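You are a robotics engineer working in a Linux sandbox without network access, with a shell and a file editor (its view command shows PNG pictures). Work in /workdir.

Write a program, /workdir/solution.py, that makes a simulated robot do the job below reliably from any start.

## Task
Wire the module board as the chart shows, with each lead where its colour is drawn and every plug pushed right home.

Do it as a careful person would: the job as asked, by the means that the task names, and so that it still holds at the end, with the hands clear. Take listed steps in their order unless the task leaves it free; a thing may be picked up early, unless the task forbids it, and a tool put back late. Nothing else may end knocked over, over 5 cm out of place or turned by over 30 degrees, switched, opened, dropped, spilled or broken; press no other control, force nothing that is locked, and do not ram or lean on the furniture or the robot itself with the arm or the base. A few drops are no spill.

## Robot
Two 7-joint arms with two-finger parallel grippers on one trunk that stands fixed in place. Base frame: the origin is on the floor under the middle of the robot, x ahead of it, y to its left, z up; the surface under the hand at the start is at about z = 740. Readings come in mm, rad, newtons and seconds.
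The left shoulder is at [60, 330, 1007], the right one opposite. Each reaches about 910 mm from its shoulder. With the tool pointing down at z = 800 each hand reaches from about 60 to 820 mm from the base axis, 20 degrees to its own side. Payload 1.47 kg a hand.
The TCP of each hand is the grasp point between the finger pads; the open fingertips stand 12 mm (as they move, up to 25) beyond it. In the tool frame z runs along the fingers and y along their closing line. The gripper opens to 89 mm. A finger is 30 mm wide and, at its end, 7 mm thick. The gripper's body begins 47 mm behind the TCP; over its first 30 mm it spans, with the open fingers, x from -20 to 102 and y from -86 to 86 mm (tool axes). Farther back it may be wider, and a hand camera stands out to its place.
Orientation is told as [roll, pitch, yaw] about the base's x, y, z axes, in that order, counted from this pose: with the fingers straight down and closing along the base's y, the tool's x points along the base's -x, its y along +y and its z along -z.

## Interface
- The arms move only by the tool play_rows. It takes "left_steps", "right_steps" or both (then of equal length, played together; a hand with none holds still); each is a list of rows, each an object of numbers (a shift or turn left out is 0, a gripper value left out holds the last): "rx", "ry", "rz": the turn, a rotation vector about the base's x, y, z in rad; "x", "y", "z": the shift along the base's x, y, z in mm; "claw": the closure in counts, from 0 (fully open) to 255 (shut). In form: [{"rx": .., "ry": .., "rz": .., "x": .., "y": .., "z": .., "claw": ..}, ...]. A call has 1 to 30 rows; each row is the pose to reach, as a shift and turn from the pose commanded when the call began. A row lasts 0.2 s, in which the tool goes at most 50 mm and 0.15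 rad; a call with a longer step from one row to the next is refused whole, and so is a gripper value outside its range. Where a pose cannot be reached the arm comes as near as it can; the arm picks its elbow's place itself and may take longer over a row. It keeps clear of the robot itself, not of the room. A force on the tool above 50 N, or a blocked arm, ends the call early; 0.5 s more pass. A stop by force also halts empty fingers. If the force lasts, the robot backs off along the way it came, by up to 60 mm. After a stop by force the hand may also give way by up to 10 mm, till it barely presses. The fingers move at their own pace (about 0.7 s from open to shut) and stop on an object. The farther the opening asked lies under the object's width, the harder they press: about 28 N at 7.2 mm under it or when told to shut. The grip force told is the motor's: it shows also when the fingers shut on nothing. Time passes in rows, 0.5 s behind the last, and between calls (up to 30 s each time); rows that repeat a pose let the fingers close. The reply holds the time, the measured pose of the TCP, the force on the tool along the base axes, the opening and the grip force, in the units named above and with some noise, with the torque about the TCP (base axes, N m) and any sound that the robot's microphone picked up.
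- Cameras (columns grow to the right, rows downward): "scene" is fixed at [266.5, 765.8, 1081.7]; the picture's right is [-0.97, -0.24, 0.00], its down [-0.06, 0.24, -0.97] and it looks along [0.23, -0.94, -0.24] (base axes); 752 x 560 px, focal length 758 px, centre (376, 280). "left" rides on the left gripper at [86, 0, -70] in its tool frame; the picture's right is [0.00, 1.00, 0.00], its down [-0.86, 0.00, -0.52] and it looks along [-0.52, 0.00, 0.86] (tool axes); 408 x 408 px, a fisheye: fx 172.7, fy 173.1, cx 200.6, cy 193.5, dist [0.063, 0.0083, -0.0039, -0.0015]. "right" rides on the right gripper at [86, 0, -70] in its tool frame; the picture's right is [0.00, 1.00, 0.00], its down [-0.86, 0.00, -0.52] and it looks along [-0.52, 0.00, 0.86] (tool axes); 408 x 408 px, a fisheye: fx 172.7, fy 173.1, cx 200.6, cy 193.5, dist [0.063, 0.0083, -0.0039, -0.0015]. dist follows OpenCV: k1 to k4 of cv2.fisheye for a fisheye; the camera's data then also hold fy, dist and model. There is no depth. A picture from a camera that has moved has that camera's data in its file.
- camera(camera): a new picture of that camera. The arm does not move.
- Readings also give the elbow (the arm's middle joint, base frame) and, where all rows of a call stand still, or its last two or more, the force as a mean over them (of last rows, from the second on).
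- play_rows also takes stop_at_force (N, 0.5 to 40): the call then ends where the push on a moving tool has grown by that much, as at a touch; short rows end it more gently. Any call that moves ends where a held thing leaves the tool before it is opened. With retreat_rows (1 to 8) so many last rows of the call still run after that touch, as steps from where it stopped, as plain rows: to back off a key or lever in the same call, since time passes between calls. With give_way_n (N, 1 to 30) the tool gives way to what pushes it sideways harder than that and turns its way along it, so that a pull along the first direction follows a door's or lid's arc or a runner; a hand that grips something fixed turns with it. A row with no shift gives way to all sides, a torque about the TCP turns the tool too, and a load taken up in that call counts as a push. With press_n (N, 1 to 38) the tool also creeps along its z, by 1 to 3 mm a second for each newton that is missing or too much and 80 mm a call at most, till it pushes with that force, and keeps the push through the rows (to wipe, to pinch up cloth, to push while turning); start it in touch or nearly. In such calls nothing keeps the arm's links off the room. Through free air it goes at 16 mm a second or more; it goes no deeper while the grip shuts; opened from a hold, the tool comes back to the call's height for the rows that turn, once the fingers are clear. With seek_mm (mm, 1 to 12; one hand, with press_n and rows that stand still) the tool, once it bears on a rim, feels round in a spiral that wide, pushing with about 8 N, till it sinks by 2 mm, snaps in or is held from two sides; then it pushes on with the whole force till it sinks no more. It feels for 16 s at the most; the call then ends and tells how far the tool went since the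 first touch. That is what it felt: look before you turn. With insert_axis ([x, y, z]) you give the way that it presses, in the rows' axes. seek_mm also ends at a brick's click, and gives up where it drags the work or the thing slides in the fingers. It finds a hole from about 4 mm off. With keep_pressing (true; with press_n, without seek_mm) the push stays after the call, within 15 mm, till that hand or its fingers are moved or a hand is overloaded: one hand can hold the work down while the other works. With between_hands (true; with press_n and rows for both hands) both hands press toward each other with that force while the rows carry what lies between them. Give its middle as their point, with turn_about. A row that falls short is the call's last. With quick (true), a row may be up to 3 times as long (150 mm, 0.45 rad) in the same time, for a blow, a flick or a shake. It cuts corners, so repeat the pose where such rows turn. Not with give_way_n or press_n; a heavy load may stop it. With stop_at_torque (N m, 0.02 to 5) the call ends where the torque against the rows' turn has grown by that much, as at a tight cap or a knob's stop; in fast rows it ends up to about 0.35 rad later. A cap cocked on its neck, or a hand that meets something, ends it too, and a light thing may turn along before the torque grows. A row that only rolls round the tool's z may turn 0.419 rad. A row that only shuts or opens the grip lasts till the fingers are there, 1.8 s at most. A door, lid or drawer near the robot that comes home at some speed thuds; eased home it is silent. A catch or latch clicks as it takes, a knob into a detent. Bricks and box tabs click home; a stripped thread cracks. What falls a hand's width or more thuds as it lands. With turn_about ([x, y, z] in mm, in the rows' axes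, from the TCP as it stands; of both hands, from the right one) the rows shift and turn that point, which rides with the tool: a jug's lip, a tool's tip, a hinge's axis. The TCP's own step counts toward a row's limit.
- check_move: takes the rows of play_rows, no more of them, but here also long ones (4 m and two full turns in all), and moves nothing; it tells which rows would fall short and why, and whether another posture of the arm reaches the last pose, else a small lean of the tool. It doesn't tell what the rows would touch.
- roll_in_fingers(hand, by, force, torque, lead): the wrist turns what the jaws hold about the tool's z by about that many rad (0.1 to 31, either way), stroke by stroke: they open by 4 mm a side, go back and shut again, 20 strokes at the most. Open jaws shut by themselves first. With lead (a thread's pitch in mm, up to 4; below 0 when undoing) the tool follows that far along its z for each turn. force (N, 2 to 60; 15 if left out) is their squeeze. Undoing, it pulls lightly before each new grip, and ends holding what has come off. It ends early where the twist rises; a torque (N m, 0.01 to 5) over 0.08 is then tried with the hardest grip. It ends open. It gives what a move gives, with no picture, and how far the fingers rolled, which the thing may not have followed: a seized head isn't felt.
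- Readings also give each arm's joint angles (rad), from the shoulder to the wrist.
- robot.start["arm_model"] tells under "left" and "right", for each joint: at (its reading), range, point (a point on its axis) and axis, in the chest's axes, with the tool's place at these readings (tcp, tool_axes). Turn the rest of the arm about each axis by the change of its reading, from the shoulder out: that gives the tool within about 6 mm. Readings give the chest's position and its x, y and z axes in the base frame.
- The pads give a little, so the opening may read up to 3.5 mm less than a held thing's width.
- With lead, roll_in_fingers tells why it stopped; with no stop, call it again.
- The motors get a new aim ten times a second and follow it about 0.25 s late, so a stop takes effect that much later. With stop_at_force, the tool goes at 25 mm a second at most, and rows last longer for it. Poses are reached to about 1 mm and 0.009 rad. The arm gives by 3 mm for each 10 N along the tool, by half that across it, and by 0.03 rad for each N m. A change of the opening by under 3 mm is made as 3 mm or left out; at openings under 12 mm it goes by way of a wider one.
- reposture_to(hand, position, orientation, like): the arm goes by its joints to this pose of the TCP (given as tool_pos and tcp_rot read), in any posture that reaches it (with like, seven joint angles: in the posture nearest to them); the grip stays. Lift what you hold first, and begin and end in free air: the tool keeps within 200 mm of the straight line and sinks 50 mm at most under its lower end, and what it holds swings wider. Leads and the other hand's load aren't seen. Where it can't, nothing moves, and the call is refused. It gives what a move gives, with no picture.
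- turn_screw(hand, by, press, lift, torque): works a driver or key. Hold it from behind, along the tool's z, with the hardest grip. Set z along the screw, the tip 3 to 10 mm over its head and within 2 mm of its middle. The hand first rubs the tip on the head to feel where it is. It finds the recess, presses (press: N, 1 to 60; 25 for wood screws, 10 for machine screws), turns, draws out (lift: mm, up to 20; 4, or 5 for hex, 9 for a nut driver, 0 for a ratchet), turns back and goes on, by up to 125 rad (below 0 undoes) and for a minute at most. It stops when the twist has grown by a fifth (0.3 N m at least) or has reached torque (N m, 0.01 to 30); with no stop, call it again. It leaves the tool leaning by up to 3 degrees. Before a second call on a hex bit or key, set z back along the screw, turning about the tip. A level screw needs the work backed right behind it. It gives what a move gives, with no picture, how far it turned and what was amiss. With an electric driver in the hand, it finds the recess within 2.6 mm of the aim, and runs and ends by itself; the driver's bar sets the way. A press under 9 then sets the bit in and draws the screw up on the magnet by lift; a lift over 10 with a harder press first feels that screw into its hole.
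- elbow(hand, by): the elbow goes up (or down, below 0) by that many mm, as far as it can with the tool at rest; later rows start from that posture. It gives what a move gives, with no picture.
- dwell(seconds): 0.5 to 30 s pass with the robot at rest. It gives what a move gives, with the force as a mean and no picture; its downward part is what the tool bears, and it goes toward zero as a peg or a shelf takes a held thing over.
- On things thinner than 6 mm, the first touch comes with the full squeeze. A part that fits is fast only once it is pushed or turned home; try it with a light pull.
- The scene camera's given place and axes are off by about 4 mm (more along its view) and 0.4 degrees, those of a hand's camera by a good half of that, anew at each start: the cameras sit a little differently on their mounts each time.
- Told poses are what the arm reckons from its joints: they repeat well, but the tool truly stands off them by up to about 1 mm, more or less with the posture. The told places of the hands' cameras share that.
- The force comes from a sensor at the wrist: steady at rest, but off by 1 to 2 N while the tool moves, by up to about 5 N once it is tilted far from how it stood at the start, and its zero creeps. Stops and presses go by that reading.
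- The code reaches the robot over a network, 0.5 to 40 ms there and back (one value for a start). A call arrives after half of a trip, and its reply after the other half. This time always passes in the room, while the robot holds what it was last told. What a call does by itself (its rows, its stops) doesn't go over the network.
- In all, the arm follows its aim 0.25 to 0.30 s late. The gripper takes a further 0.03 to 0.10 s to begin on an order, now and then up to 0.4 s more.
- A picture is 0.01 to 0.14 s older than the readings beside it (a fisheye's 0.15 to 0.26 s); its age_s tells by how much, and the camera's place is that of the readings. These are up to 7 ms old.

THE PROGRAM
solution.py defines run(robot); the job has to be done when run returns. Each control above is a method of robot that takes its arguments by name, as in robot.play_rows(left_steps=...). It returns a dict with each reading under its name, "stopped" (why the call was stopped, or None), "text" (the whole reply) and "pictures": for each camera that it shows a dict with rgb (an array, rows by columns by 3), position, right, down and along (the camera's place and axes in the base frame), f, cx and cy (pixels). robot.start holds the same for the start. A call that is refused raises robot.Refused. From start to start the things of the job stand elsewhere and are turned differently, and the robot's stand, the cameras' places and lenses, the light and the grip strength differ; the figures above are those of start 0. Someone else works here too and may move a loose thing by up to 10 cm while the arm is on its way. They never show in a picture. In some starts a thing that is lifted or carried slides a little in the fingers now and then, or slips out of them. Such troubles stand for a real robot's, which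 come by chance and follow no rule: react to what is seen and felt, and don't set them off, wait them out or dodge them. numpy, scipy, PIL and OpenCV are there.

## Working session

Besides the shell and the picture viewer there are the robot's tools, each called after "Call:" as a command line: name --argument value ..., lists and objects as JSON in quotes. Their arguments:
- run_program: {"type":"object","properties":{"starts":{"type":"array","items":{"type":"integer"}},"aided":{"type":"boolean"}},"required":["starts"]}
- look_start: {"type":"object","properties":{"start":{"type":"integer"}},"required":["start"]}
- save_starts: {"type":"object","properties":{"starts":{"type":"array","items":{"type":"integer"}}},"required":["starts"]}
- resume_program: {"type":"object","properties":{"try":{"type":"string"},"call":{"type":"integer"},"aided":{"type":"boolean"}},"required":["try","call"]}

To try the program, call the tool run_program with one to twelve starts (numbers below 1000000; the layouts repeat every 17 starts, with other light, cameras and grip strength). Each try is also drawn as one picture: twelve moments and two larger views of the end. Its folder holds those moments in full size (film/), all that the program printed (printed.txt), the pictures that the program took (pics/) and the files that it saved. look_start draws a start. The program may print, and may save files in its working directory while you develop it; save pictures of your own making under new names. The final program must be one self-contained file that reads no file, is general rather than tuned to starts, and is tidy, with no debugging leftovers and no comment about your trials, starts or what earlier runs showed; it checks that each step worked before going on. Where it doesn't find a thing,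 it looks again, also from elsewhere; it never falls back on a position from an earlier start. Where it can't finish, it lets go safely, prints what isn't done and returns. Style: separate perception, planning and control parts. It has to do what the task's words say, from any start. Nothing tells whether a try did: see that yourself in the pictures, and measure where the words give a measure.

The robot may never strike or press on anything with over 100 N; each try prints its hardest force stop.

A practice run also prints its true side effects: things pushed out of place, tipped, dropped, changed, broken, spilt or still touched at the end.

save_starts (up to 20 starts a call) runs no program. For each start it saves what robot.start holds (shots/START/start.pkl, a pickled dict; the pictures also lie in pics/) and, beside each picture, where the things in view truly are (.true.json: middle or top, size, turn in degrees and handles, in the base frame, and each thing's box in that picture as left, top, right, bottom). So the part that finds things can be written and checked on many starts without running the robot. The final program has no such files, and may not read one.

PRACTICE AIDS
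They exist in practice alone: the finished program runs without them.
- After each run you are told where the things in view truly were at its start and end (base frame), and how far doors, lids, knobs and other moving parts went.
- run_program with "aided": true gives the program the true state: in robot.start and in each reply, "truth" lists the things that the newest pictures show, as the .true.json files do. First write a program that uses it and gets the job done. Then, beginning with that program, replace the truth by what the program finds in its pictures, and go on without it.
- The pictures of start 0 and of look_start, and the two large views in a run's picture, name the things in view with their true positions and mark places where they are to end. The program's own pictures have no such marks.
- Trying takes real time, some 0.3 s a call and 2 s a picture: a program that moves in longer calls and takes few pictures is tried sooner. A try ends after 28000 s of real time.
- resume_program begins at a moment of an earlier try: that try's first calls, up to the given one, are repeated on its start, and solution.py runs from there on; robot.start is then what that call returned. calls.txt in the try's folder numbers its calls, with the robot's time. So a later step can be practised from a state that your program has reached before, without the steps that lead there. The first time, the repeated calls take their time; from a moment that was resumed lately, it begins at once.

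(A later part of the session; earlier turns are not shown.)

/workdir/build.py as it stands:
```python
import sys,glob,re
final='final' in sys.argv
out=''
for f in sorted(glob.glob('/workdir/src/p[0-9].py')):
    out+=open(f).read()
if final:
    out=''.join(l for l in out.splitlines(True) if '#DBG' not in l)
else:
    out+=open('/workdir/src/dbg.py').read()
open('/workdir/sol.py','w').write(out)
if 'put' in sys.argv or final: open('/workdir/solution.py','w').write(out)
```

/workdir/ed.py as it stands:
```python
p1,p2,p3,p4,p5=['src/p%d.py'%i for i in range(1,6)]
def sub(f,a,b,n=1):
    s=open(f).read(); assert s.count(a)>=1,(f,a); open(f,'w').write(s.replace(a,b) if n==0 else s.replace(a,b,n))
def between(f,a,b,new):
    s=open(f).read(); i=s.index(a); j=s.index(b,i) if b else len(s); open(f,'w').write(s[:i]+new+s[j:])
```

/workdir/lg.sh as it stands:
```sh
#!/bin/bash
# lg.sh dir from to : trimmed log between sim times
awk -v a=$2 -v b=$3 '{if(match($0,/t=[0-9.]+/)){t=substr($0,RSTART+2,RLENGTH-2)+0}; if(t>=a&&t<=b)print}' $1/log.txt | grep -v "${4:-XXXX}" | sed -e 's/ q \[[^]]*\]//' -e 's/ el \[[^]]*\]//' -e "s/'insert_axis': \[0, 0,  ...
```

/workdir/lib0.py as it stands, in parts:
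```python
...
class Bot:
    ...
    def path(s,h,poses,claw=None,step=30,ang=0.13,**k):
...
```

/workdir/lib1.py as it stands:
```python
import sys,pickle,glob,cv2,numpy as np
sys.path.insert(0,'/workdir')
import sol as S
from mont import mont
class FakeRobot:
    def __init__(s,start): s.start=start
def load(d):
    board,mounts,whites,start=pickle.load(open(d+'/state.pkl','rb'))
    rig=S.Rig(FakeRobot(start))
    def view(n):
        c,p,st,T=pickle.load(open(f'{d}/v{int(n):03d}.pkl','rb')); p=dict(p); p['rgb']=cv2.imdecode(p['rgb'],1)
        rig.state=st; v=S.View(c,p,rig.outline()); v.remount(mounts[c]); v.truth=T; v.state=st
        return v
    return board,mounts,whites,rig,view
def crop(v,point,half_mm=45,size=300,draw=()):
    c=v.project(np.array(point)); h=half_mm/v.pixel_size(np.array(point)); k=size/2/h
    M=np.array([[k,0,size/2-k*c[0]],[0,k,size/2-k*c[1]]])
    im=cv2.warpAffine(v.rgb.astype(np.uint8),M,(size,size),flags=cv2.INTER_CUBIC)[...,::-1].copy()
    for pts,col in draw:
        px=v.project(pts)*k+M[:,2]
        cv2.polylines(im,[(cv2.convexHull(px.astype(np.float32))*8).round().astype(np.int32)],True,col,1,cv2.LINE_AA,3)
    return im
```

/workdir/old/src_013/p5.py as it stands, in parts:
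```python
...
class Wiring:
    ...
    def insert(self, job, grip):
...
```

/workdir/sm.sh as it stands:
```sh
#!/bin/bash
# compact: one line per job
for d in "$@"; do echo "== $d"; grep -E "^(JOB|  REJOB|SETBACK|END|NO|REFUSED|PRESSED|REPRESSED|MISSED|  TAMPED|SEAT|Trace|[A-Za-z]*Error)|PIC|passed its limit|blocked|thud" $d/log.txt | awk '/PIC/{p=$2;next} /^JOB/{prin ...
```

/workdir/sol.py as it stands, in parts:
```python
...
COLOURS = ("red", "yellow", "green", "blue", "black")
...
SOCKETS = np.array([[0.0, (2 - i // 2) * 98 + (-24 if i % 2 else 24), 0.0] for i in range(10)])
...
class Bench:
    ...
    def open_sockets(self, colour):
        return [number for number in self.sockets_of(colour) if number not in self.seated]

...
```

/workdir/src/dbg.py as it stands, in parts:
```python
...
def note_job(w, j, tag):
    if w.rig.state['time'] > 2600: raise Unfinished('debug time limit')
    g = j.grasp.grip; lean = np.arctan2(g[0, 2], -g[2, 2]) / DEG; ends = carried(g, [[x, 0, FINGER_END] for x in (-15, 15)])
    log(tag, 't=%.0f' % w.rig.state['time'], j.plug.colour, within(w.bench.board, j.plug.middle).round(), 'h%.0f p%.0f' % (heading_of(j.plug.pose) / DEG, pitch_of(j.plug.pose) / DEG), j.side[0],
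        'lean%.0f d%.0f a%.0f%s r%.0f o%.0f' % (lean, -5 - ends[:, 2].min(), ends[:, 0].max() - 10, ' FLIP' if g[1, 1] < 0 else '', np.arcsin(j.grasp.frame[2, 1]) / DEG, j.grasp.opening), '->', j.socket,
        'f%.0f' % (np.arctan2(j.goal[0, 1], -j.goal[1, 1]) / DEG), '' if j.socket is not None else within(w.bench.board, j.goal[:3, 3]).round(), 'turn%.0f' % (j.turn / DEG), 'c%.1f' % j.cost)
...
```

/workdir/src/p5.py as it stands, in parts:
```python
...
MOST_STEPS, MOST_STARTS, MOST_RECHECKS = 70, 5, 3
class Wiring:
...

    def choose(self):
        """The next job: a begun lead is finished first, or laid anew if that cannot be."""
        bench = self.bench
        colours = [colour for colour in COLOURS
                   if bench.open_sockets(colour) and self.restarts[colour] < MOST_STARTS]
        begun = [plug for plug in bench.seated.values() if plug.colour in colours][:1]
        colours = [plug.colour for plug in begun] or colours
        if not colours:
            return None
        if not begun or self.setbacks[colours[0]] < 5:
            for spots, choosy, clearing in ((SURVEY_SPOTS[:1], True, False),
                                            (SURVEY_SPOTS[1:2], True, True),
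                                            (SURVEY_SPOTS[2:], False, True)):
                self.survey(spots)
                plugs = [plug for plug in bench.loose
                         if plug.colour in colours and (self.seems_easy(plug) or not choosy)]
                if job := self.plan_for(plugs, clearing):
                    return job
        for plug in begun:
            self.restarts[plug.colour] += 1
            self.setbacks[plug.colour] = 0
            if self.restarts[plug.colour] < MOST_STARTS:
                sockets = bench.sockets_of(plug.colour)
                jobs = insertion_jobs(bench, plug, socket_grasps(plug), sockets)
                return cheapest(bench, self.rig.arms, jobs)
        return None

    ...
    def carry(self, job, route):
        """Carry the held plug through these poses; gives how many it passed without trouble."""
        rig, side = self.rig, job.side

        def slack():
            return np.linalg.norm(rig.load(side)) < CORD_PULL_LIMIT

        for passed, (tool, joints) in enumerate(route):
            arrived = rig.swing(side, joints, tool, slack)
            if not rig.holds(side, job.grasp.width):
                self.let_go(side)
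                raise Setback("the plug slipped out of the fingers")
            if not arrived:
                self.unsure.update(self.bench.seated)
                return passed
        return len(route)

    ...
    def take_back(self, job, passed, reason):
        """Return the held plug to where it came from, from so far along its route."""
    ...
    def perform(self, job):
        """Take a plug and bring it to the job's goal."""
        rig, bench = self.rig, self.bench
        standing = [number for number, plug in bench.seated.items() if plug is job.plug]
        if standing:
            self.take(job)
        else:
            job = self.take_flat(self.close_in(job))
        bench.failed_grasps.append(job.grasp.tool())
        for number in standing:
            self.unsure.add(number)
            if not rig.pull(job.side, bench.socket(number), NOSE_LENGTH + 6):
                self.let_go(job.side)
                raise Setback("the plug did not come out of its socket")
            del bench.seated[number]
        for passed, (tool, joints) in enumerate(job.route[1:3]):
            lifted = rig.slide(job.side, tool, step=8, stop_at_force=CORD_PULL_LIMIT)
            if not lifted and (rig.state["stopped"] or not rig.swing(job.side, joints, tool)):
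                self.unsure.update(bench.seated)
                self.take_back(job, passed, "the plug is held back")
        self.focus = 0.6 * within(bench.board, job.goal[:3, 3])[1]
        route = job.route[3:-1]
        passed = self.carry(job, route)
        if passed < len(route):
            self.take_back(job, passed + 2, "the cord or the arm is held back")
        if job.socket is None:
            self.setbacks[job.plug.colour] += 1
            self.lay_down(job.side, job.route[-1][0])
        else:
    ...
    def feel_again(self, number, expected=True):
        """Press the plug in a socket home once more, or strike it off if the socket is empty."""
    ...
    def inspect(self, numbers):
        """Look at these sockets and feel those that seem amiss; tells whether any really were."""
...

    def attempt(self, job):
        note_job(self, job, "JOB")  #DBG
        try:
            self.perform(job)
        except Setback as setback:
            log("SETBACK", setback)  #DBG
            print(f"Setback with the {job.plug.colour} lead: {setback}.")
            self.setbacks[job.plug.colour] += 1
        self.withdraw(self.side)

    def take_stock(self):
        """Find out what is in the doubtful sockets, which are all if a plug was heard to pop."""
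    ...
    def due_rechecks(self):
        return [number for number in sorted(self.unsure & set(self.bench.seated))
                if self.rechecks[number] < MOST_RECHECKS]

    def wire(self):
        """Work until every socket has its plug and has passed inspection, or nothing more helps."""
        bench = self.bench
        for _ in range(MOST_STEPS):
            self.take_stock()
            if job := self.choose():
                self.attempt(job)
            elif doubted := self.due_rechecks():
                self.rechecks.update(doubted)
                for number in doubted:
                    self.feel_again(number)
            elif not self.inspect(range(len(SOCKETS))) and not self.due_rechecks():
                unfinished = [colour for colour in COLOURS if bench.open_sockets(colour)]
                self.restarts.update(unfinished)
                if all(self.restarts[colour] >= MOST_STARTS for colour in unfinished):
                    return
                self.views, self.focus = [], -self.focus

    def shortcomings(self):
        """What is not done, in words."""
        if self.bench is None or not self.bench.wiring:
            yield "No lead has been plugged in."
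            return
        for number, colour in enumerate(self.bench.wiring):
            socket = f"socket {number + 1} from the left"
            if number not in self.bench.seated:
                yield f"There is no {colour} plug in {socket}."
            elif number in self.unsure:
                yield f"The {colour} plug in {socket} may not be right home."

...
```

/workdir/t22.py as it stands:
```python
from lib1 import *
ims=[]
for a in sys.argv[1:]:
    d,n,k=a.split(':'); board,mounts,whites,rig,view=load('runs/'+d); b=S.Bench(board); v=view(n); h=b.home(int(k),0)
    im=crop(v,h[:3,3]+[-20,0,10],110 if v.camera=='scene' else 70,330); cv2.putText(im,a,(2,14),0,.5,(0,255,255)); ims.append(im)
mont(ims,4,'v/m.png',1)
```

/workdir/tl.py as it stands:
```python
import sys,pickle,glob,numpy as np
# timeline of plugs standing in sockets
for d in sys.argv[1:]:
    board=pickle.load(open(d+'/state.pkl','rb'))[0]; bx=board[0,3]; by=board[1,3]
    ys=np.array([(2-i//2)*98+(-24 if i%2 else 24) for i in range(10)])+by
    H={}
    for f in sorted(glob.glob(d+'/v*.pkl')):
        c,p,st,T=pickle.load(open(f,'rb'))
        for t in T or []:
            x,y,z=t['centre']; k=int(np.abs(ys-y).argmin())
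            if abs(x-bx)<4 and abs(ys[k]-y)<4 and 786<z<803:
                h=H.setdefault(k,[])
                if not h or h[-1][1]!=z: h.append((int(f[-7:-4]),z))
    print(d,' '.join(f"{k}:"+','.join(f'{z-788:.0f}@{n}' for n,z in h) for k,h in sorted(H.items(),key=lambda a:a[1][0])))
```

```bash
cd /workdir && ./lg.sh runs/039_start62 155 300 "^SURVEY" | cut -c1-200 | head -90; python3 t22.py 039_start62:18:3 039_start62:19:3 039_start62:20:3 039_start62:21:3 039_start62:22:3 039_start62:23:3 039_start62:24:3 039_start62:25:3
```

```text
 t=155.0 l swing [457.5 44.3 875.3] F [0.3 0. -0.7] g30.0 dq0.10 
 PIC 18 left
 PIC 19 scene
JOB t=156 blue [-95. 59. -22.] h-165 p23 r lean30 d0 a-1 r0 o30 -> 6 f-0 turn-15 c1.9
 t=161.8 l swing [400. 340. 1100.] F [0.3 0.2 -0.8] g30.0 dq0.01 
 t=163.5 r swing [554.5 -172.4 1077.3] F [0.1 0.3 -0.4] g29.6 dq0.03 
 t=165.2 r swing [585.1 53.4 888.5] F [0. 0.6 -0.1] g29.6 dq0.02 
 PIC 20 right
CLOSE blue [-96. 59. -21.] h-165 p24 m0.86 err [0.5 -0.3 0.6] tilt 67
 REJOB t=166 blue [-96. 59. -21.] h-165 p24 r lean30 d2 a-2 r0 o30 -> 6 f-0 turn-15 c1.5
 t=171.6 r swing [600.6 57.2 825.4] F [0.3 0.2 -0.2] g29.6 dq0.00 
 PIC 21 right
CLOSE blue [-96. 60. -21.] h-165 p25 m0.87 err [0.2 -0.1 1.] tilt 67
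 REJOB t=173 blue [-96. 60. -21.] h-165 p25 r lean30 d2 a-2 r0 o30 -> 6 f-0 turn-15 c1.5
 t=174.0 r swing [599.8 57. 824.7] F [-0.1 0.2 -0.2] g29.6 dq0.01 
 t=174.9 r rows1 [605.1 58.5 805.] F [0.1 -0.2 -0.7] g29.6 
 t=176.5 r rows5 [612.8 60.7 782.9] F [0.1 0.2 -0.2] g29.6 {'stop_at_force': 6} 
 AT [0.5 0.1 0.9]
 t=177.6 r rows2 [612.6 60.6 782.7] F [-0.01 0.02 -0.31] g19.4 
NO: EDGES 19.4 True
 t=179.0 r rows2 [612.6 60.6 782.7] F [0.09 0.04 -0.29] g30.0 
 t=181.3 r rows2 [599.8 57.3 824.3] F [0.1 -0.1 -0.1] g30.0 {'stop_at_force': 3.5} 
 t=182.6 r swing [607.4 39.7 820.6] F [0.2 -0.1 -0.1] g30.0 dq0.01 
 t=184.2 r rows1 [612. 45.4 800.2] F [0. 0.3 0.1] g30.0 
 t=186.6 r rows5 [616.3 54.5 779.8] F [0.5 -0.2 1.] g30.0 {'stop_at_force': 6} 
 AT [-0.2 0.4 1.1]
 t=187.9 r rows2 [617. 54.5 779.] F [0.9 -0.17 1.28] g14.4 
 t=191.1 r rows6 [607.8 39.6 821.] F [0. 0.3 -0.2] g14.4 {'stop_at_force': 8.0} 
 t=194.0 r rows8 [547.3 39.9 819.9] F [0.6 0.1 -0.1] g14.1 {'stop_at_force': 8.0} 
 t=195.7 r swing [560.2 8.9 834.8] F [0.3 0. -0.4] g14.1 dq0.02 
 t=197.8 r swing [571.7 -18.5 845.2] F [0.4 0.2 -0.6] g14.1 dq0.01 
 t=199.6 r swing [563.8 -14.8 839.3] F [0.5 0.2 -1.2] g14.1 dq0.04 
 t=200.6 r swing [627.9 -74.6 855.7] F [0.1 -0.1 -1.3] g14.1 dq0.01 
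 t=201.7 r swing [683. -75.1 838.5] F [0.1 -0.1 -0.9] g14.1 dq0.02 
 PIC 22 right
 HOLD2 g14.1 est [0. 0. 0.] [-0. -0.] m0.00 true [1.3 0. 0.1] tilt 8
 t=205.1 r rows4 [683. -74.9 823.2] F [0.5 0.1 -1.] g14.1 {'stop_at_force': 6} 
 t=209.3 r rows7 [684.7 -74.1 816.9] F [-0.47 -0.07 6.44] g14.1 {'press_n': 12.0, 'seek_mm': 6} went [0.9, 0.5, -5.9]|STOP sank
 t=210.5 r rows3 [684.7 -74.6 818.2] F [2.07 3.19 -0.36] g14.1 
 t=211.6 r rows3 [684.7 -73.6 818.5] F [-1.78 -3.34 2.53] g14.1 
 t=212.8 r rows3 [684.7 -74. 818.4] F [-0.41 -0.37 1.73] g14.1 
 t=214.0 r rows3 [685.5 -74.1 818.3] F [-2.98 -1.39 7.18] g14.1 
 t=215.1 r rows3 [685.8 -74.1 817.8] F [-3.44 -1.68 10.94] g14.1 
 t=216.3 r rows3 [685.6 -74.4 817.2] F [-4.42 -1.99 14.55] g14.1 
 t=217.4 r rows3 [685.7 -74. 817.1] F [-4.57 -1.58 16.23] g14.1 
 t=218.6 r rows3 [686. -74.3 817.2] F [-2.8 -1.06 17.36] g14.1 
 t=219.8 r rows3 [686.8 -74.2 817.4] F [-2.53 -1.02 17.91] g14.1 
 t=220.9 r rows3 [688.3 -74.2 817.8] F [-2.61 -1.01 18.31] g14.1 
 t=222.1 r rows3 [683.7 -74.3 813.4] F [0.05 -0.26 15.35] g14.1 
 t=223.3 r rows3 [684.9 -75.4 813.7] F [-1.72 -0.31 16.96] g14.1 
 t=224.4 r rows3 [684.7 -73. 813.3] F [-2.93 -0.77 18.22] g14.1 
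 t=225.6 r rows3 [684.1 -73.9 812.7] F [-4.15 -1.51 23.22] g14.1 
 t=226.8 r rows3 [684.6 -74.6 812.9] F [-3.05 -1.08 22.7] g14.1 
 t=227.9 r rows3 [685.4 -74.3 813.1] F [-3.3 -0.57 23.68] g14.1 
 t=229.1 r rows3 [681.9 -74.4 803.8] F [4.2 1.43 16.19] g14.1 heard: snap
 t=230.6 r rows5 [682. -74.3 803.9] F [0.65 0. 3.76] g14.1 
PRESSED True True [-0.9 0.7 -2.2]
 t=232.2 r rows2 [682. -74.3 803.8] F [0.57 -0.18 -0.69] g20.1 
 t=234.3 r rows2 [687.3 -76.4 836.8] F [-0.4 -0.7 -3.7] g20.1 {'stop_at_force': 6} 
 t=235.4 r rows2 [687.8 -74.9 837.1] F [-0.45 -0.16 -3.53] g9.9 
 t=237.9 r rows13 [688.3 -75.2 831.3] F [0.3 0.2 -0.1] g9.9 {'stop_at_force': 4.0} STOP force
 TAMPED -0.1 9.9
 t=239.0 r rows2 [688.8 -76.3 831.6] F [0.43 -0.1 -0.75] g20.1 
 t=239.9 r rows1 [687.9 -75. 838.9] F [-1. -1.1 -4.3] g19.8 {'stop_at_force': 6} 
 t=241.1 r rows2 [688.9 -73.8 839.5] F [-0.56 -0.31 -4.05] g9.5 
 t=244.0 r rows15 [688.5 -74.7 831.3] F [0. -0.1 -0.4] g9.5 {'stop_at_force': 4.0} STOP force
 TAMPED -0.1 9.5
 t=245.2 r rows2 [688.4 -74.9 831.] F [0.3 -0.26 -0.77] g29.6 
 t=251.6 r rows29 [618.7 -74.6 887.8] F [0.8 -0.1 -1.] g29.6 {'stop_at_force': 3.5} 
 t=253.8 r swing [457.6 -44.3 875.3] F [0.5 0. -0.3] g29.6 dq0.09 
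 PIC 23 right
 PIC 24 scene
JOB t=255 green [-150. -161. -26.] h-150 p20 r lean30 d5 a-2 r0 o30 -> 8 f-15 turn-45 c1.9
 t=260.2 r swing [538.8 -169.1 880.3] F [-0.4 -0.1 0.] g29.6 dq0.01 
 PIC 25 right
CLOSE green [-144. -161. -29.] h19 p-0 m0.89 err [-0.6 -1.1 0.1] tilt 90
 REJOB t=261 green [-144. -161. -29.] h19 p-0 r lean30 d0 a-1 r0 o30 -> 8 f-30 turn131 c5.8
 t=265.8 r swing [521.3 -169.3 941.3] F [-0.2 -0.2 -0.2] g29.6 dq0.01 
 t=268.1 r swing [649.6 -43.6 1012.9] F [0.1 0.1 -0.8] g29.6 dq0.07 
 t=270.4 r swing [523.9 -166.3 875.8] F [-0.2 0.1 -0.6] g29.6 dq0.03 
 t=271.4 r swing [542.2 -166.2 815.8] F [-0.1 0. -0.5] g29.6 dq0.17 
 PIC 26 right
CLOSE green [-144. -160. -29.] h18 p-0 m0.89 err [-0.5 -1. 0.1] tilt 90
 REJOB t=272 green [-144. -160. -29.] h18 p-0 r lean30 d0 a-1 r0 o30 -> 8 f-30 turn131 c5.8
 t=274.1 r swing [542.3 -166.1 816.4] F [0.2 0. -0.1] g29.6 dq0.17 
 t=274.9 r rows1 [542. -166.9 795.7] F [0.5 -0.2 0.] g29.6 
 t=276.4 r rows5 [541.6 -166.3 770.5] F [0.3 0.1 -0.5] g29.6 {'stop_at_force': 6} 
 AT [-0.2 -0.1 -0.7]
 t=277.8 r rows2 [541.3 -165.5 770.4] F [0.24 0.07 -0.26] g14.1 
 t=280.2 r rows6 [542.1 -166.3 816.6] F [0.1 0. -0.7] g14.1 {'stop_at_force': 8.0} 
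```

View /workdir/v/m.png

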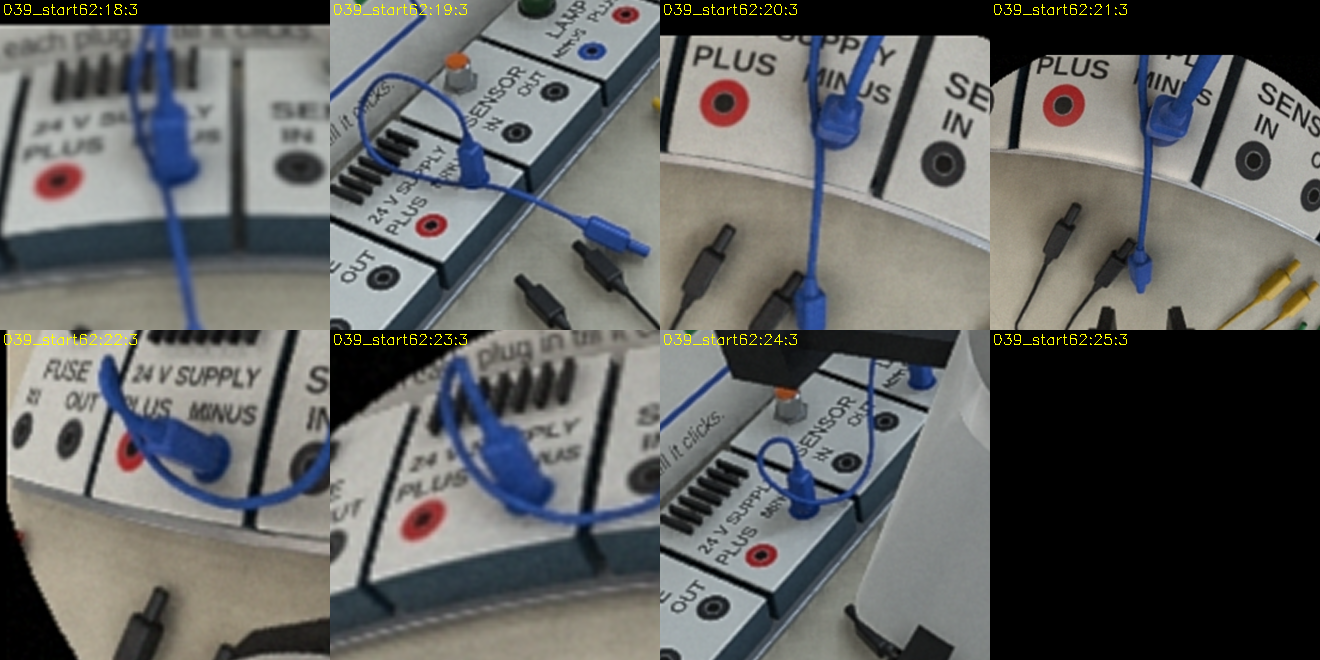

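```bash
cd /workdir && ls runs | sed 's/_start.*//' | sort | uniq -c | tail -15; for r in 030 031 032 033 034 035 036 037 039; do for d in runs/${r}_start*; do [ -f $d/state.pkl ] && python3 tl.py $d 2>/dev/null | tr ' ' '\n' | grep , | tr '\n' ' ' | sed "s|^|$d |" ; echo; done; done | grep ,
```

```text
      4 025
      1 026
      8 027
      1 028
      8 029
      1 030
      1 031
     12 032
      1 033
      1 034
      1 035
      8 036
     12 037
     12 038
     12 039
runs/032_start27 4:3@56,1@97 
runs/032_start30 4:4@66,3@76,0@83 
runs/032_start31 6:0@48,1@103 
runs/032_start33 1:0@112,1@118 
runs/036_start28 5:0@23,1@37 3:1@28,0@144,1@170 
runs/037_start35 3:1@37,0@96 1:1@86,0@96 
runs/037_start38 4:0@46,1@55,0@117 
runs/037_start41 1:1@50,0@74 
runs/039_start46 6:0@18,1@32 3:0@23,2@32,0@52 9:0@96,1@98,0@126 
runs/039_start50 6:0@23,1@90 
runs/039_start62 3:1@18,3@22 
```

```bash
cd /workdir && W=700 ./sm.sh runs/039_start* | sed -e 's/\( T[-0-9.]*\) \(8\.[3-9]\|9\.[0-9]\|10\.[0-9]\)/\1/g' -e 's/REPRESSED \([0-9]\) True True/R\1/g' | grep -v "|OK T-\?0\.[0-9] T-\?0\.[0-9]$" | grep -v '^$'
```

```text
== runs/039_start46
#29 t=308 yellow [-124 -8 -26] h-154 p10 l L22 -> 1 f15 turn-11 c2.6 |SETBACK the cord or the arm is held back
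#33 t=354 yellow [-121 -11 -24] h-153 p13 l L30 -> 1 f15 turn-12 c4.7 |NO: EDGES 19.6 True |NO: EDGES 19.2 True |OK T0.4 T0.2 |NO: POP heard S0:0/0.0 S2:0/0.0 S3:1/0.0 S5:0/0.0 S7:0/0.12 S8:0/0.0 S9:0/0.13 T-8.5 T-8.4 |NO PLUG in 3 10.4 |REPRESSED 3 False False
#60 t=693 black [-43 -164 -29] h-105 p-0 r L0 d0 a34 r0 o17 -> None f45 [-125 -104 -24] turn-30 c5.8 |MISSED [-5.8 2 6.4] 45.6 |SB is not between the fingers
#66 t=739 black
#70 t=778 black [-113 -101 -26] h-150 p4 r L30 -> 9 f-15 turn-45 c2.7 |PRESSED False True [3.4 -1.3 16.3] |NO: CURE |NO: not found |NO: CURE |NO: not found |NO: not found |NO PLUG in 9 14.0 |SB did not stay in its socket S9:0/0.15 |NO WAY right [356 -132 875] 0
#92 t=1304 black [-74 -231 -27] h-173 p14 r L30 -> 9 f-30 turn-37 c2.4 |OK T0.3 T0.1 |NO: SNAG [-6 2 4] |NO WAY right [356 -132 875] 0
#104 t=1469 red [-119 118 -28] h179 p13 l L30 -> 2 f-0 turn1 c1.0 |SB is held back |NO WAY left [357 132 875] 0
#118 t=1666 green [-85 -126 -25] h-148 p19 l L30 -> 8 f-0 turn-32 c1.7 |SB is held back
#122 t=1697 green [-83 -125 -23] h-151 p22 l L14 -> 8 f-0 turn-29 c3.1 |OK T1.0 T0.6 |NO WAY left [532 239 838] 2 |NO WAY right [532 239 838] 0 T0.4 T0.2 |R1 T0.4 T0.3 |R2 T0.4 T0.3 |R3 T0.3 T0.2 |R4 T-0.1 T-0.1 |R5 T1.4 T0.8 T1.0 7.5 T0.3 T0.4 |R6 T0.1 T-0.0 |R7 T-0.0 T0.5 T-0.2 T-0.1 |R9 T0.2 T-0.0 |R0 |END real=2199
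== runs/039_start50
#19 t=150 blue [-90 40 -24] h-143 p20 l L30 -> 6 f0 turn-36 c1.1 |NO: EDGES 19.6 True |OK T0.2 T-0.3 T0.1
#29 t=311 green [-95 -177 -23] h-146 p18 r L30 -> 5 f15 turn-19 c1.5 |NO: EDGES 19.6 True |OK T0.7 7.2 T0.5 6.8 T0.4 T0.2
#56 t=730 yellow
#65 t=844 yellow [-141 38 -29] h-163 p-0 l L14 -> 1 f15 turn-1 c4.6 |PRESSED False True [-3.9 -0.2 5.2] |NO: NO GRIP 0.0 [-1 0 -3] |NO PLUG in 1 0.0 |SB did not stay in its socket S1:0/0.51 T-8.7 T-8.8 |NO PLUG in 1 10.0 |REPRESSED 1 False False
#72 t=948 yellow [15 170 29] h104 p67 l L36 -> 1 f-15 turn61 c4.5 |MISSED [-0.1 -0.7 -0.4] 30.0 |SB is not between the fingers
#78 t=995 yellow [16 180 14] h164 p20 l L14 d0 a-1 r-21 o30 -> 1 f15 turn23 c9.7 |MISSED [-0.8 -0.3 -0.2] 29.6 |SB is not between the fingers
#92 t=1128 yellow [-109 69 -24] h-151 p20 l L30 -> 1 f15 turn-13 c1.5 |NO: EDGES 19.6 True |NO: EDGES 19.2 True |OK T-0.0 T-0.0 |END real=1278
== runs/039_start52
#14 t=74 blue [-144 -2 -29] h-18 p-0 r L30 -> 6 f15 turn-148 c4.2 |OK T0.1 T1.8 T0.0 T0.2
#21 t=175 blue
#25 t=228 blue [-163 -43 -22] h166 p20 l L30 -> 3 f-15 turn-1 c1.3 |NO: EDGES 19.5 True |NO: not found |NO: not found |SB did not find its socket S3:0/0.0
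#74 t=978 red [-91 166 -20] h165 p31 l L30 -> 0 f-15 turn-1 c1.3 |NO: not found |OK T-0.1 T0.1 |END real=1141
== runs/039_start53
#19 t=149 blue [-91 -44 -25] h141 p19 l L30 -> 3 f0 turn40 c1.8 |OK T-0.2 T0.1 |NO: SNAG [-20 0 16]
#53 t=667 red [-103 154 -29] h172 p-0 l L10 -> None f0 [-165 154 -24] turn8 c0.9 |NO WAY left [355 140 874] 0
#64 t=796 yellow
#73 t=928 yellow [-101 27 -22] h-173 p25 l L30 -> 1 f15 turn9 c1.9 |NO: EDGES 19.6 True |NO: EDGES 19.6 True |NO: not found |NO: not found |SB did not find its socket S1:0/0.0 |NO WAY left [355 151 874] 0
#80 t=1065 yellow [-111 25 -24] h-137 p21 l L30 -> 1 f15 turn-27 c2.0 |NO: EDGES 18.7 True |NO: EDGES 19.3 True |OK T0.6 T0.3 T0.5 T0.6 |R3 |END real=1258
== runs/039_start55
#29 t=327 yellow [-72 6 -21] h177 p28 l L30 -> 1 f-14 turn-11 c1.7 |NO: EDGES 19.5 True |OK T1.4 T1.6 |NO: CURE T0.3 T0.4
#43 t=566 red [-175 140 -17] h-163 p38 l L30 -> 0 f16 turn-1 c1.8 |MISSED [0.1 0 0.6] 30.1 |SB is not between the fingers
#57 t=746 black [-103 -46 -25] h177 p19 r L30 -> 9 f1 turn3 c1.8 |OK T-0.7 11.2 T-0.0 T0.1
#64 t=837 green
#73 t=959 green [-89 -65 -22] h-158 p22 r L30 -> 8 f1 turn-22 c1.5 |OK T0.3 T-0.1 |END real=1081
== runs/039_start57
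#24 t=242 green [-102 -212 -29] h-24 p-0 r L30 -> 8 f-15 turn-170 c4.0 |PRESSED False True [-1.6 0.2 -3.1] T3.3 7.2 T2.9 T3.1 |NO: CURE T-0.2 T-0.1
#53 t=787 black [-83 -171 -24] h135 p23 r L30 -> 7 f0 turn45 c1.0 |NO: EDGES 19.6 True |OK T2.8 T2.9 |NO: CURE T-0.4 T-0.1
#62 t=952 red [-128 232 -29] h-8 p-0 l L30 -> 2 f0 turn188 c8.0 |NO WAY left [456 334 816] 1 |SETBACK no way to the plug
#70 t=1050 red [-95 151 -23] h170 p21 l L36 -> 2 f15 turn26 c2.4 |NO: EDGES 18.8 True |PRESSED False True [-1.6 -1.5 -4.4] T0.2 T-0.1 |NO WAY left [481 271 809] 1 |END real=1270
== runs/039_start58
#59 t=789 black [-111 -78 -28] h168 p13 r L22 -> 9 f-0 turn11 c2.1 |OK T0.1 T-0.2 |END real=863
== runs/039_start59
#56 t=723 yellow
#65 t=840 yellow [-158 100 -27] h155 p12 l L30 -> 1 f-0 turn25 c1.3 |OK T0.0 T0.0 |END real=885
== runs/039_start60
#59 t=753 yellow [-101 70 -23] h-164 p21 l L30 -> 1 f-0 turn-16 c1.3 |NO: EDGES 19.2 True |NO: EDGES 19.2 True |OK T0.3 T0.2 S9:1/0.55 |END real=819
== runs/039_start61
#34 t=394 yellow [-126 -80 -29] h-27 p-0 r L30 -> 4 f0 turn-153 c4.2 |OK T2.6 T2.7 |NO: CURE T0.3 T0.2
#53 t=715 green [-145 -83 -25] h-175 p13 r L30 -> 5 f0 turn-4 c0.7 |OK T3.4 6.2 T4.2 5.5 T1.0 T-1.9 19.1 T-0.3 T-0.3
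#63 t=885 black [-101 -220 -24] h-175 p18 r L30 -> 9 f0 turn-5 c0.4 |OK T-0.1 T-0.4 |END real=994
== runs/039_start62
#29 t=334 green [-94 -217 -23] h-169 p21 r L30 -> 5 f-0 turn-11 c1.5 |OK T-0.1 T5.0 6.5 T5.4 6.5 T0.1
#34 t=423 yellow [-83 -64 -19] h-19 p11 r L30 -> 4 f-0 turn-161 c3.2 |MISSED [-0.1 0 -0.1] 30.0 |SB is not between the fingers
#58 t=775 yellow [-91 -110 -29] h-15 p-0 r L30 -> 4 f-0 turn-165 c3.4 |OK T1.6 T1.1 T0.8
#65 t=869 yellow [-111 47 -26] h161 p21 l L30 -> 1 f-0 turn19 c1.7 |OK T-0.2 T-0.5 |END real=987
== runs/039_start63
#46 t=603 green [-149 -233 -29] h17 p-0 r L22 -> 8 f-15 turn-212 c8.5 |OK T6.2 6.3 T3.7 7.3 T5.4 6.3 T-0.1 T5.7 6.9 T-0.0 |NO: SNAG [-36 10 30]
#53 t=718 green [-103 -120 -21] h-177 p27 r L30 -> 5 f-0 turn-3 c1.0 |NO: not found |NO: not found |SB did not find its socket S5:0/0.0
#60 t=840 green [-104 -127 -20] h163 p28 r L30 -> 5 f-0 turn17 c1.1 |SB is not where it was |NO WAY right [433 116 890] 0 |NO WAY right [433 116 890] 0
#81 t=1047 red [-92 82 -24] h-159 p21 l L30 -> 2 f15 turn-6 c0.9 |OK T0.3 T-0.0 T-0.0 T-0.2 |R8 |END real=1282
```

```bash
cd /workdir && sed -n 296,338p src/p5.py && cat > /tmp/e40.py <<'EOF'
from ed import *
sub(p5,'''            if not arrived:
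                self.unsure.update(self.bench.seated)
                return passed
''','''            if not arrived:
                return passed
''')
sub(p5,'''                self.unsure.update(bench.seated)
                self.take_back(job, passed, "the plug is held back")
''','''                self.take_back(job, passed, "the plug is held back")
''')
sub(p5,'''        for number in standing:
            self.unsure.add(number)
            if not rig.pull''','''        for number in standing:
            if not rig.pull''')
sub(p5,'''    def attempt(self, job):
        note_job(self, job, "JOB")  #DBG
''','''    def attempt(self, job):
        """Try a job; a moving cord can pry up a plug, so all that are in must be felt again."""
        note_job(self, job, "JOB")  #DBG
        self.unsure.update(self.bench.seated)
''')
EOF
python3 - <<'EOF'
import sys; sys.path.insert(0,'/workdir'); exec(open('/tmp/e40.py').read())
EOF
diff old/src_039/p5.py src/p5.py; cat src/dbg.py | head -70
```

```text
    def take(self, job):
        """Close the fingers on the job's plug."""
        rig, side, grasp = self.rig, job.side, job.grasp
        self.stand_off(job, LIFT)
        self.views = []
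        if abs(rig.gap(side) - grasp.opening) > 2:
            rig.set_gap(side, grasp.opening)
        rig.slide(side, grasp.tool(24))
        rig.tare(side)
        rig.slide(side, grasp.tool(), step=5, stop_at_force=6)
        log("  AT", (rig.tool(side)[:3, 3] - grasp.tool()[:3, 3]).round(1))  #DBG
        if distance(rig.tool(side)[:3, 3], grasp.tool()[:3, 3]) < 4.5:
            rig.set_gap(side, 0)
            if rig.holds(side, grasp.width):
                return
            rig.set_gap(side, grasp.opening)
        elif job.plug in self.bench.loose:
            rig.spread(side)
        log("MISSED", (rig.tool(side)[:3, 3] - grasp.tool()[:3, 3]).round(1), rig.gap(side))  #DBG
        self.bench.failed_grasps.append(grasp.tool())
        rig.slide(side, grasp.tool(LIFT), stop_at_force=SNAG_LIMIT)
        raise Setback("the plug is not between the fingers")

    def take_flat(self, job):
        """Take a loose plug, anew with the hand rolled if it caught the edges; gives the job."""
        rig, tried = self.rig, []
        self.take(job)
        while rig.gap(job.side) > HELD_GAP + 2 and len(tried) < 2:
            tried.append(job.grasp.frame[:3, 1])
            rolled = self.alike(job, [
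                grasp for grasp in find_grasps(self.bench, job.plug, LEANS, rolled=True)
                if all(0.3 < abs(across @ grasp.frame[:3, 1]) < 0.95 for across in tried)])
            log("NO: EDGES", rig.gap(job.side), rolled is not None)  #DBG
            if rolled is None:
                break
            rig.set_gap(job.side, max(job.grasp.opening, NARROW + 3))
            rig.slide(job.side, job.grasp.tool(LIFT), stop_at_force=SNAG_LIMIT)
            job = rolled
            self.take(job)
        return job

    def carry(self, job, route):
351d350
<                 self.unsure.update(self.bench.seated)
519d517
<             self.unsure.add(number)
527d524
<                 self.unsure.update(bench.seated)
583a581
>         """Try a job; a moving cord can pry up a plug, so all that are in must be felt again."""
584a583
>         self.unsure.update(self.bench.seated)


# ---------------- debugging (stripped from the final program) ----------------
import pickle, time, traceback
np.set_printoptions(precision=2, suppress=True, linewidth=250)
_LOG = []
_G = dict(n=0, calls=0, truth={}, t0=time.time())
def log(*a):
    if not _LOG: _LOG.append(open('log.txt', 'w'))
    _LOG[0].write(' '.join(str(x) for x in a).replace('array', '').replace('np.float64','') + '\n'); _LOG[0].flush()
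def _truth(reply):
    T = reply.get('truth')
    if T is None: return None
    if isinstance(T, dict): T = T.get('things', T)
    return [t for t in T if t['name'].endswith('plug')]
def note_move(rig, side, what, extra):
    r = rig.state
    lines = [l for l in r['text'].split('\n') if l and not l.startswith(('left_', 'right_', 'chest', 'time')) and 'joints allow' not in l and 'stops so far' not in l]
    log(f"   t={r['time']:.1f} {side[0]} {what}", np.array(r[side + '_tool_pos']), 'F', rig.force(side), 'gap', r[side + '_finger_gap'], 'q', rig.joints(side),
        'dq%.2f' % np.abs(rig.joints(side) - extra).max() if what == 'swing' else extra or '', 'el', np.array(r[side + '_elbow']).round(), '|'.join(lines)[:260])
def note_picture(rig, camera, reply):
    _G['n'] += 1
    p = dict(reply['pictures'][camera]); p['rgb'] = cv2.imencode('.png', np.asarray(p['rgb']))[1]
    T = _truth(reply)
    if T is not None: _G['truth'] = T
    st = {k: v for k, v in rig.state.items() if k not in ('pictures', 'truth', 'arm_model')}
    pickle.dump((camera, p, st, T), open('v%03d.pkl' % _G['n'], 'wb'))
    log('  PIC', _G['n'], camera)
def note_state(w):
    pickle.dump((w.bench.board, w.mounts, w.whites, {k: v for k, v in w.rig.robot.start.items() if k != 'pictures'}), open('state.pkl', 'wb'))
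def note_plugs(tag, bench, plugs):
    for p in plugs:
        T = [t for t in _G['truth'] if t['name'] == p.colour + ' plug']
        e = ''
        if T:
            q = min(T, key=lambda t: distance(t['centre'], p.middle)); e = 'err %s tilt %s' % ((p.middle - q['centre']).round(1), q.get('tilt'))
        log(tag, p.colour, within(bench.board, p.middle).round(), 'h%.0f p%.0f m%.2f' % (heading_of(p.pose) / DEG, pitch_of(p.pose) / DEG, p.match), e)
def note_job(w, j, tag):
    if w.rig.state['time'] > 2600: raise Unfinished('debug time limit')
    g = j.grasp.grip; lean = np.arctan2(g[0, 2], -g[2, 2]) / DEG; ends = carried(g, [[x, 0, FINGER_END] for x in (-15, 15)])
    log(tag, 't=%.0f' % w.rig.state['time'], j.plug.colour, within(w.bench.board, j.plug.middle).round(), 'h%.0f p%.0f' % (heading_of(j.plug.pose) / DEG, pitch_of(j.plug.pose) / DEG), j.side[0],
        'lean%.0f d%.0f a%.0f%s r%.0f o%.0f' % (lean, -5 - ends[:, 2].min(), ends[:, 0].max() - 10, ' FLIP' if g[1, 1] < 0 else '', np.arcsin(j.grasp.frame[2, 1]) / DEG, j.grasp.opening), '->', j.socket,
        'f%.0f' % (np.arctan2(j.goal[0, 1], -j.goal[1, 1]) / DEG), '' if j.socket is not None else within(w.bench.board, j.goal[:3, 3]).round(), 'turn%.0f' % (j.turn / DEG), 'c%.1f' % j.cost)
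def note_hold(w, j, pose, match):
    tool = w.rig.tool(j.side); want = tool @ np.linalg.inv(j.grasp.grip)
    d = np.linalg.inv(want) @ pose
    out = ['HOLD' if match else '  HOLD2', 'gap', w.rig.gap(j.side), 'est', d[:3, 3].round(1), (rotation_vector(d[:3, :3])[1:] / DEG).round(), 'm%.2f' % match]
    T = [t for t in _G['truth'] if t['name'] == j.plug.colour + ' plug']
    if T:
        q = min(T, key=lambda t: distance(t['centre'], want[:3, 3]))
        out += ['true', within(want, q['centre']).round(1), 'tilt', q.get('tilt')]
    log(*out)
    pickle.dump((j.plug.colour, j.side, j.grasp.grip, j.socket, j.goal, [(p.colour, p.pose) for p in w.bench.seated.values()]), open('h%03d.pkl' % _G['n'], 'wb'))
_run = run
def run(robot):
    try:
        _run(robot)
    except Exception:
        log(traceback.format_exc()); print('CRASH', traceback.format_exc()[-300:])
    log('END real=%.0f' % (time.time() - _G['t0']))
```

```bash
cd /workdir && python3 - <<'EOF'
from ed import *
sub(p5,'''    def choose(self):
        """The next job: a begun lead is finished first, or laid anew if that cannot be."""
        bench = self.bench
        colours = [colour for colour in COLOURS
                   if bench.open_sockets(colour) and self.restarts[colour] < MOST_STARTS]
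''','''    def colours_to_do(self):
        return [colour for colour in COLOURS
                if self.bench.open_sockets(colour) and self.restarts[colour] < MOST_STARTS]

    def choose(self):
        """The next job: a begun lead is finished first, or laid anew if that cannot be."""
        bench, colours = self.bench, self.colours_to_do()
''')
between(p5,'''    def wire(self):''','''    def shortcomings(self):''','''    def wire(self):
        """Work until every socket has its plug and has passed inspection, or nothing more helps."""
        everywhere = range(len(SOCKETS))
        for _ in range(MOST_STEPS):
            self.take_stock()
            if job := self.choose():
                self.attempt(job)
            elif unfinished := self.colours_to_do():
                if not self.inspect(everywhere):
                    self.restarts.update(unfinished)
                    self.views, self.focus = [], -self.focus
            elif doubted := self.due_rechecks():
                self.rechecks.update(doubted)
                for number in doubted:
                    self.feel_again(number)
            elif not self.inspect(everywhere) and not self.due_rechecks():
                return

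''')
EOF
cat ed.py; sed -n '/def wire/,/def stand_clear/p' src/p5.py; python3 build.py final && python3 lint.py; python3 build.py put; cp -r src old/src_040
```

```text
p1,p2,p3,p4,p5=['src/p%d.py'%i for i in range(1,6)]
def sub(f,a,b,n=1):
    s=open(f).read(); assert s.count(a)>=1,(f,a); open(f,'w').write(s.replace(a,b) if n==0 else s.replace(a,b,n))
def between(f,a,b,new):
    s=open(f).read(); i=s.index(a); j=s.index(b,i) if b else len(s); open(f,'w').write(s[:i]+new+s[j:])
    def wire(self):
        """Work until every socket has its plug and has passed inspection, or nothing more helps."""
        everywhere = range(len(SOCKETS))
        for _ in range(MOST_STEPS):
            self.take_stock()
            if job := self.choose():
                self.attempt(job)
            elif unfinished := self.colours_to_do():
                if not self.inspect(everywhere):
                    self.restarts.update(unfinished)
                    self.views, self.focus = [], -self.focus
            elif doubted := self.due_rechecks():
                self.rechecks.update(doubted)
                for number in doubted:
                    self.feel_again(number)
            elif not self.inspect(everywhere) and not self.due_rechecks():
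                return

    def shortcomings(self):
        """What is not done, in words."""
        if self.bench is None or not self.bench.wiring:
            yield "No lead has been plugged in."
            return
        for number, colour in enumerate(self.bench.wiring):
            socket = f"socket {number + 1} from the left"
            if number not in self.bench.seated:
                yield f"There is no {colour} plug in {socket}."
            elif number in self.unsure:
                yield f"The {colour} plug in {socket} may not be right home."

    def stand_clear(self):
unused top ['run']
```

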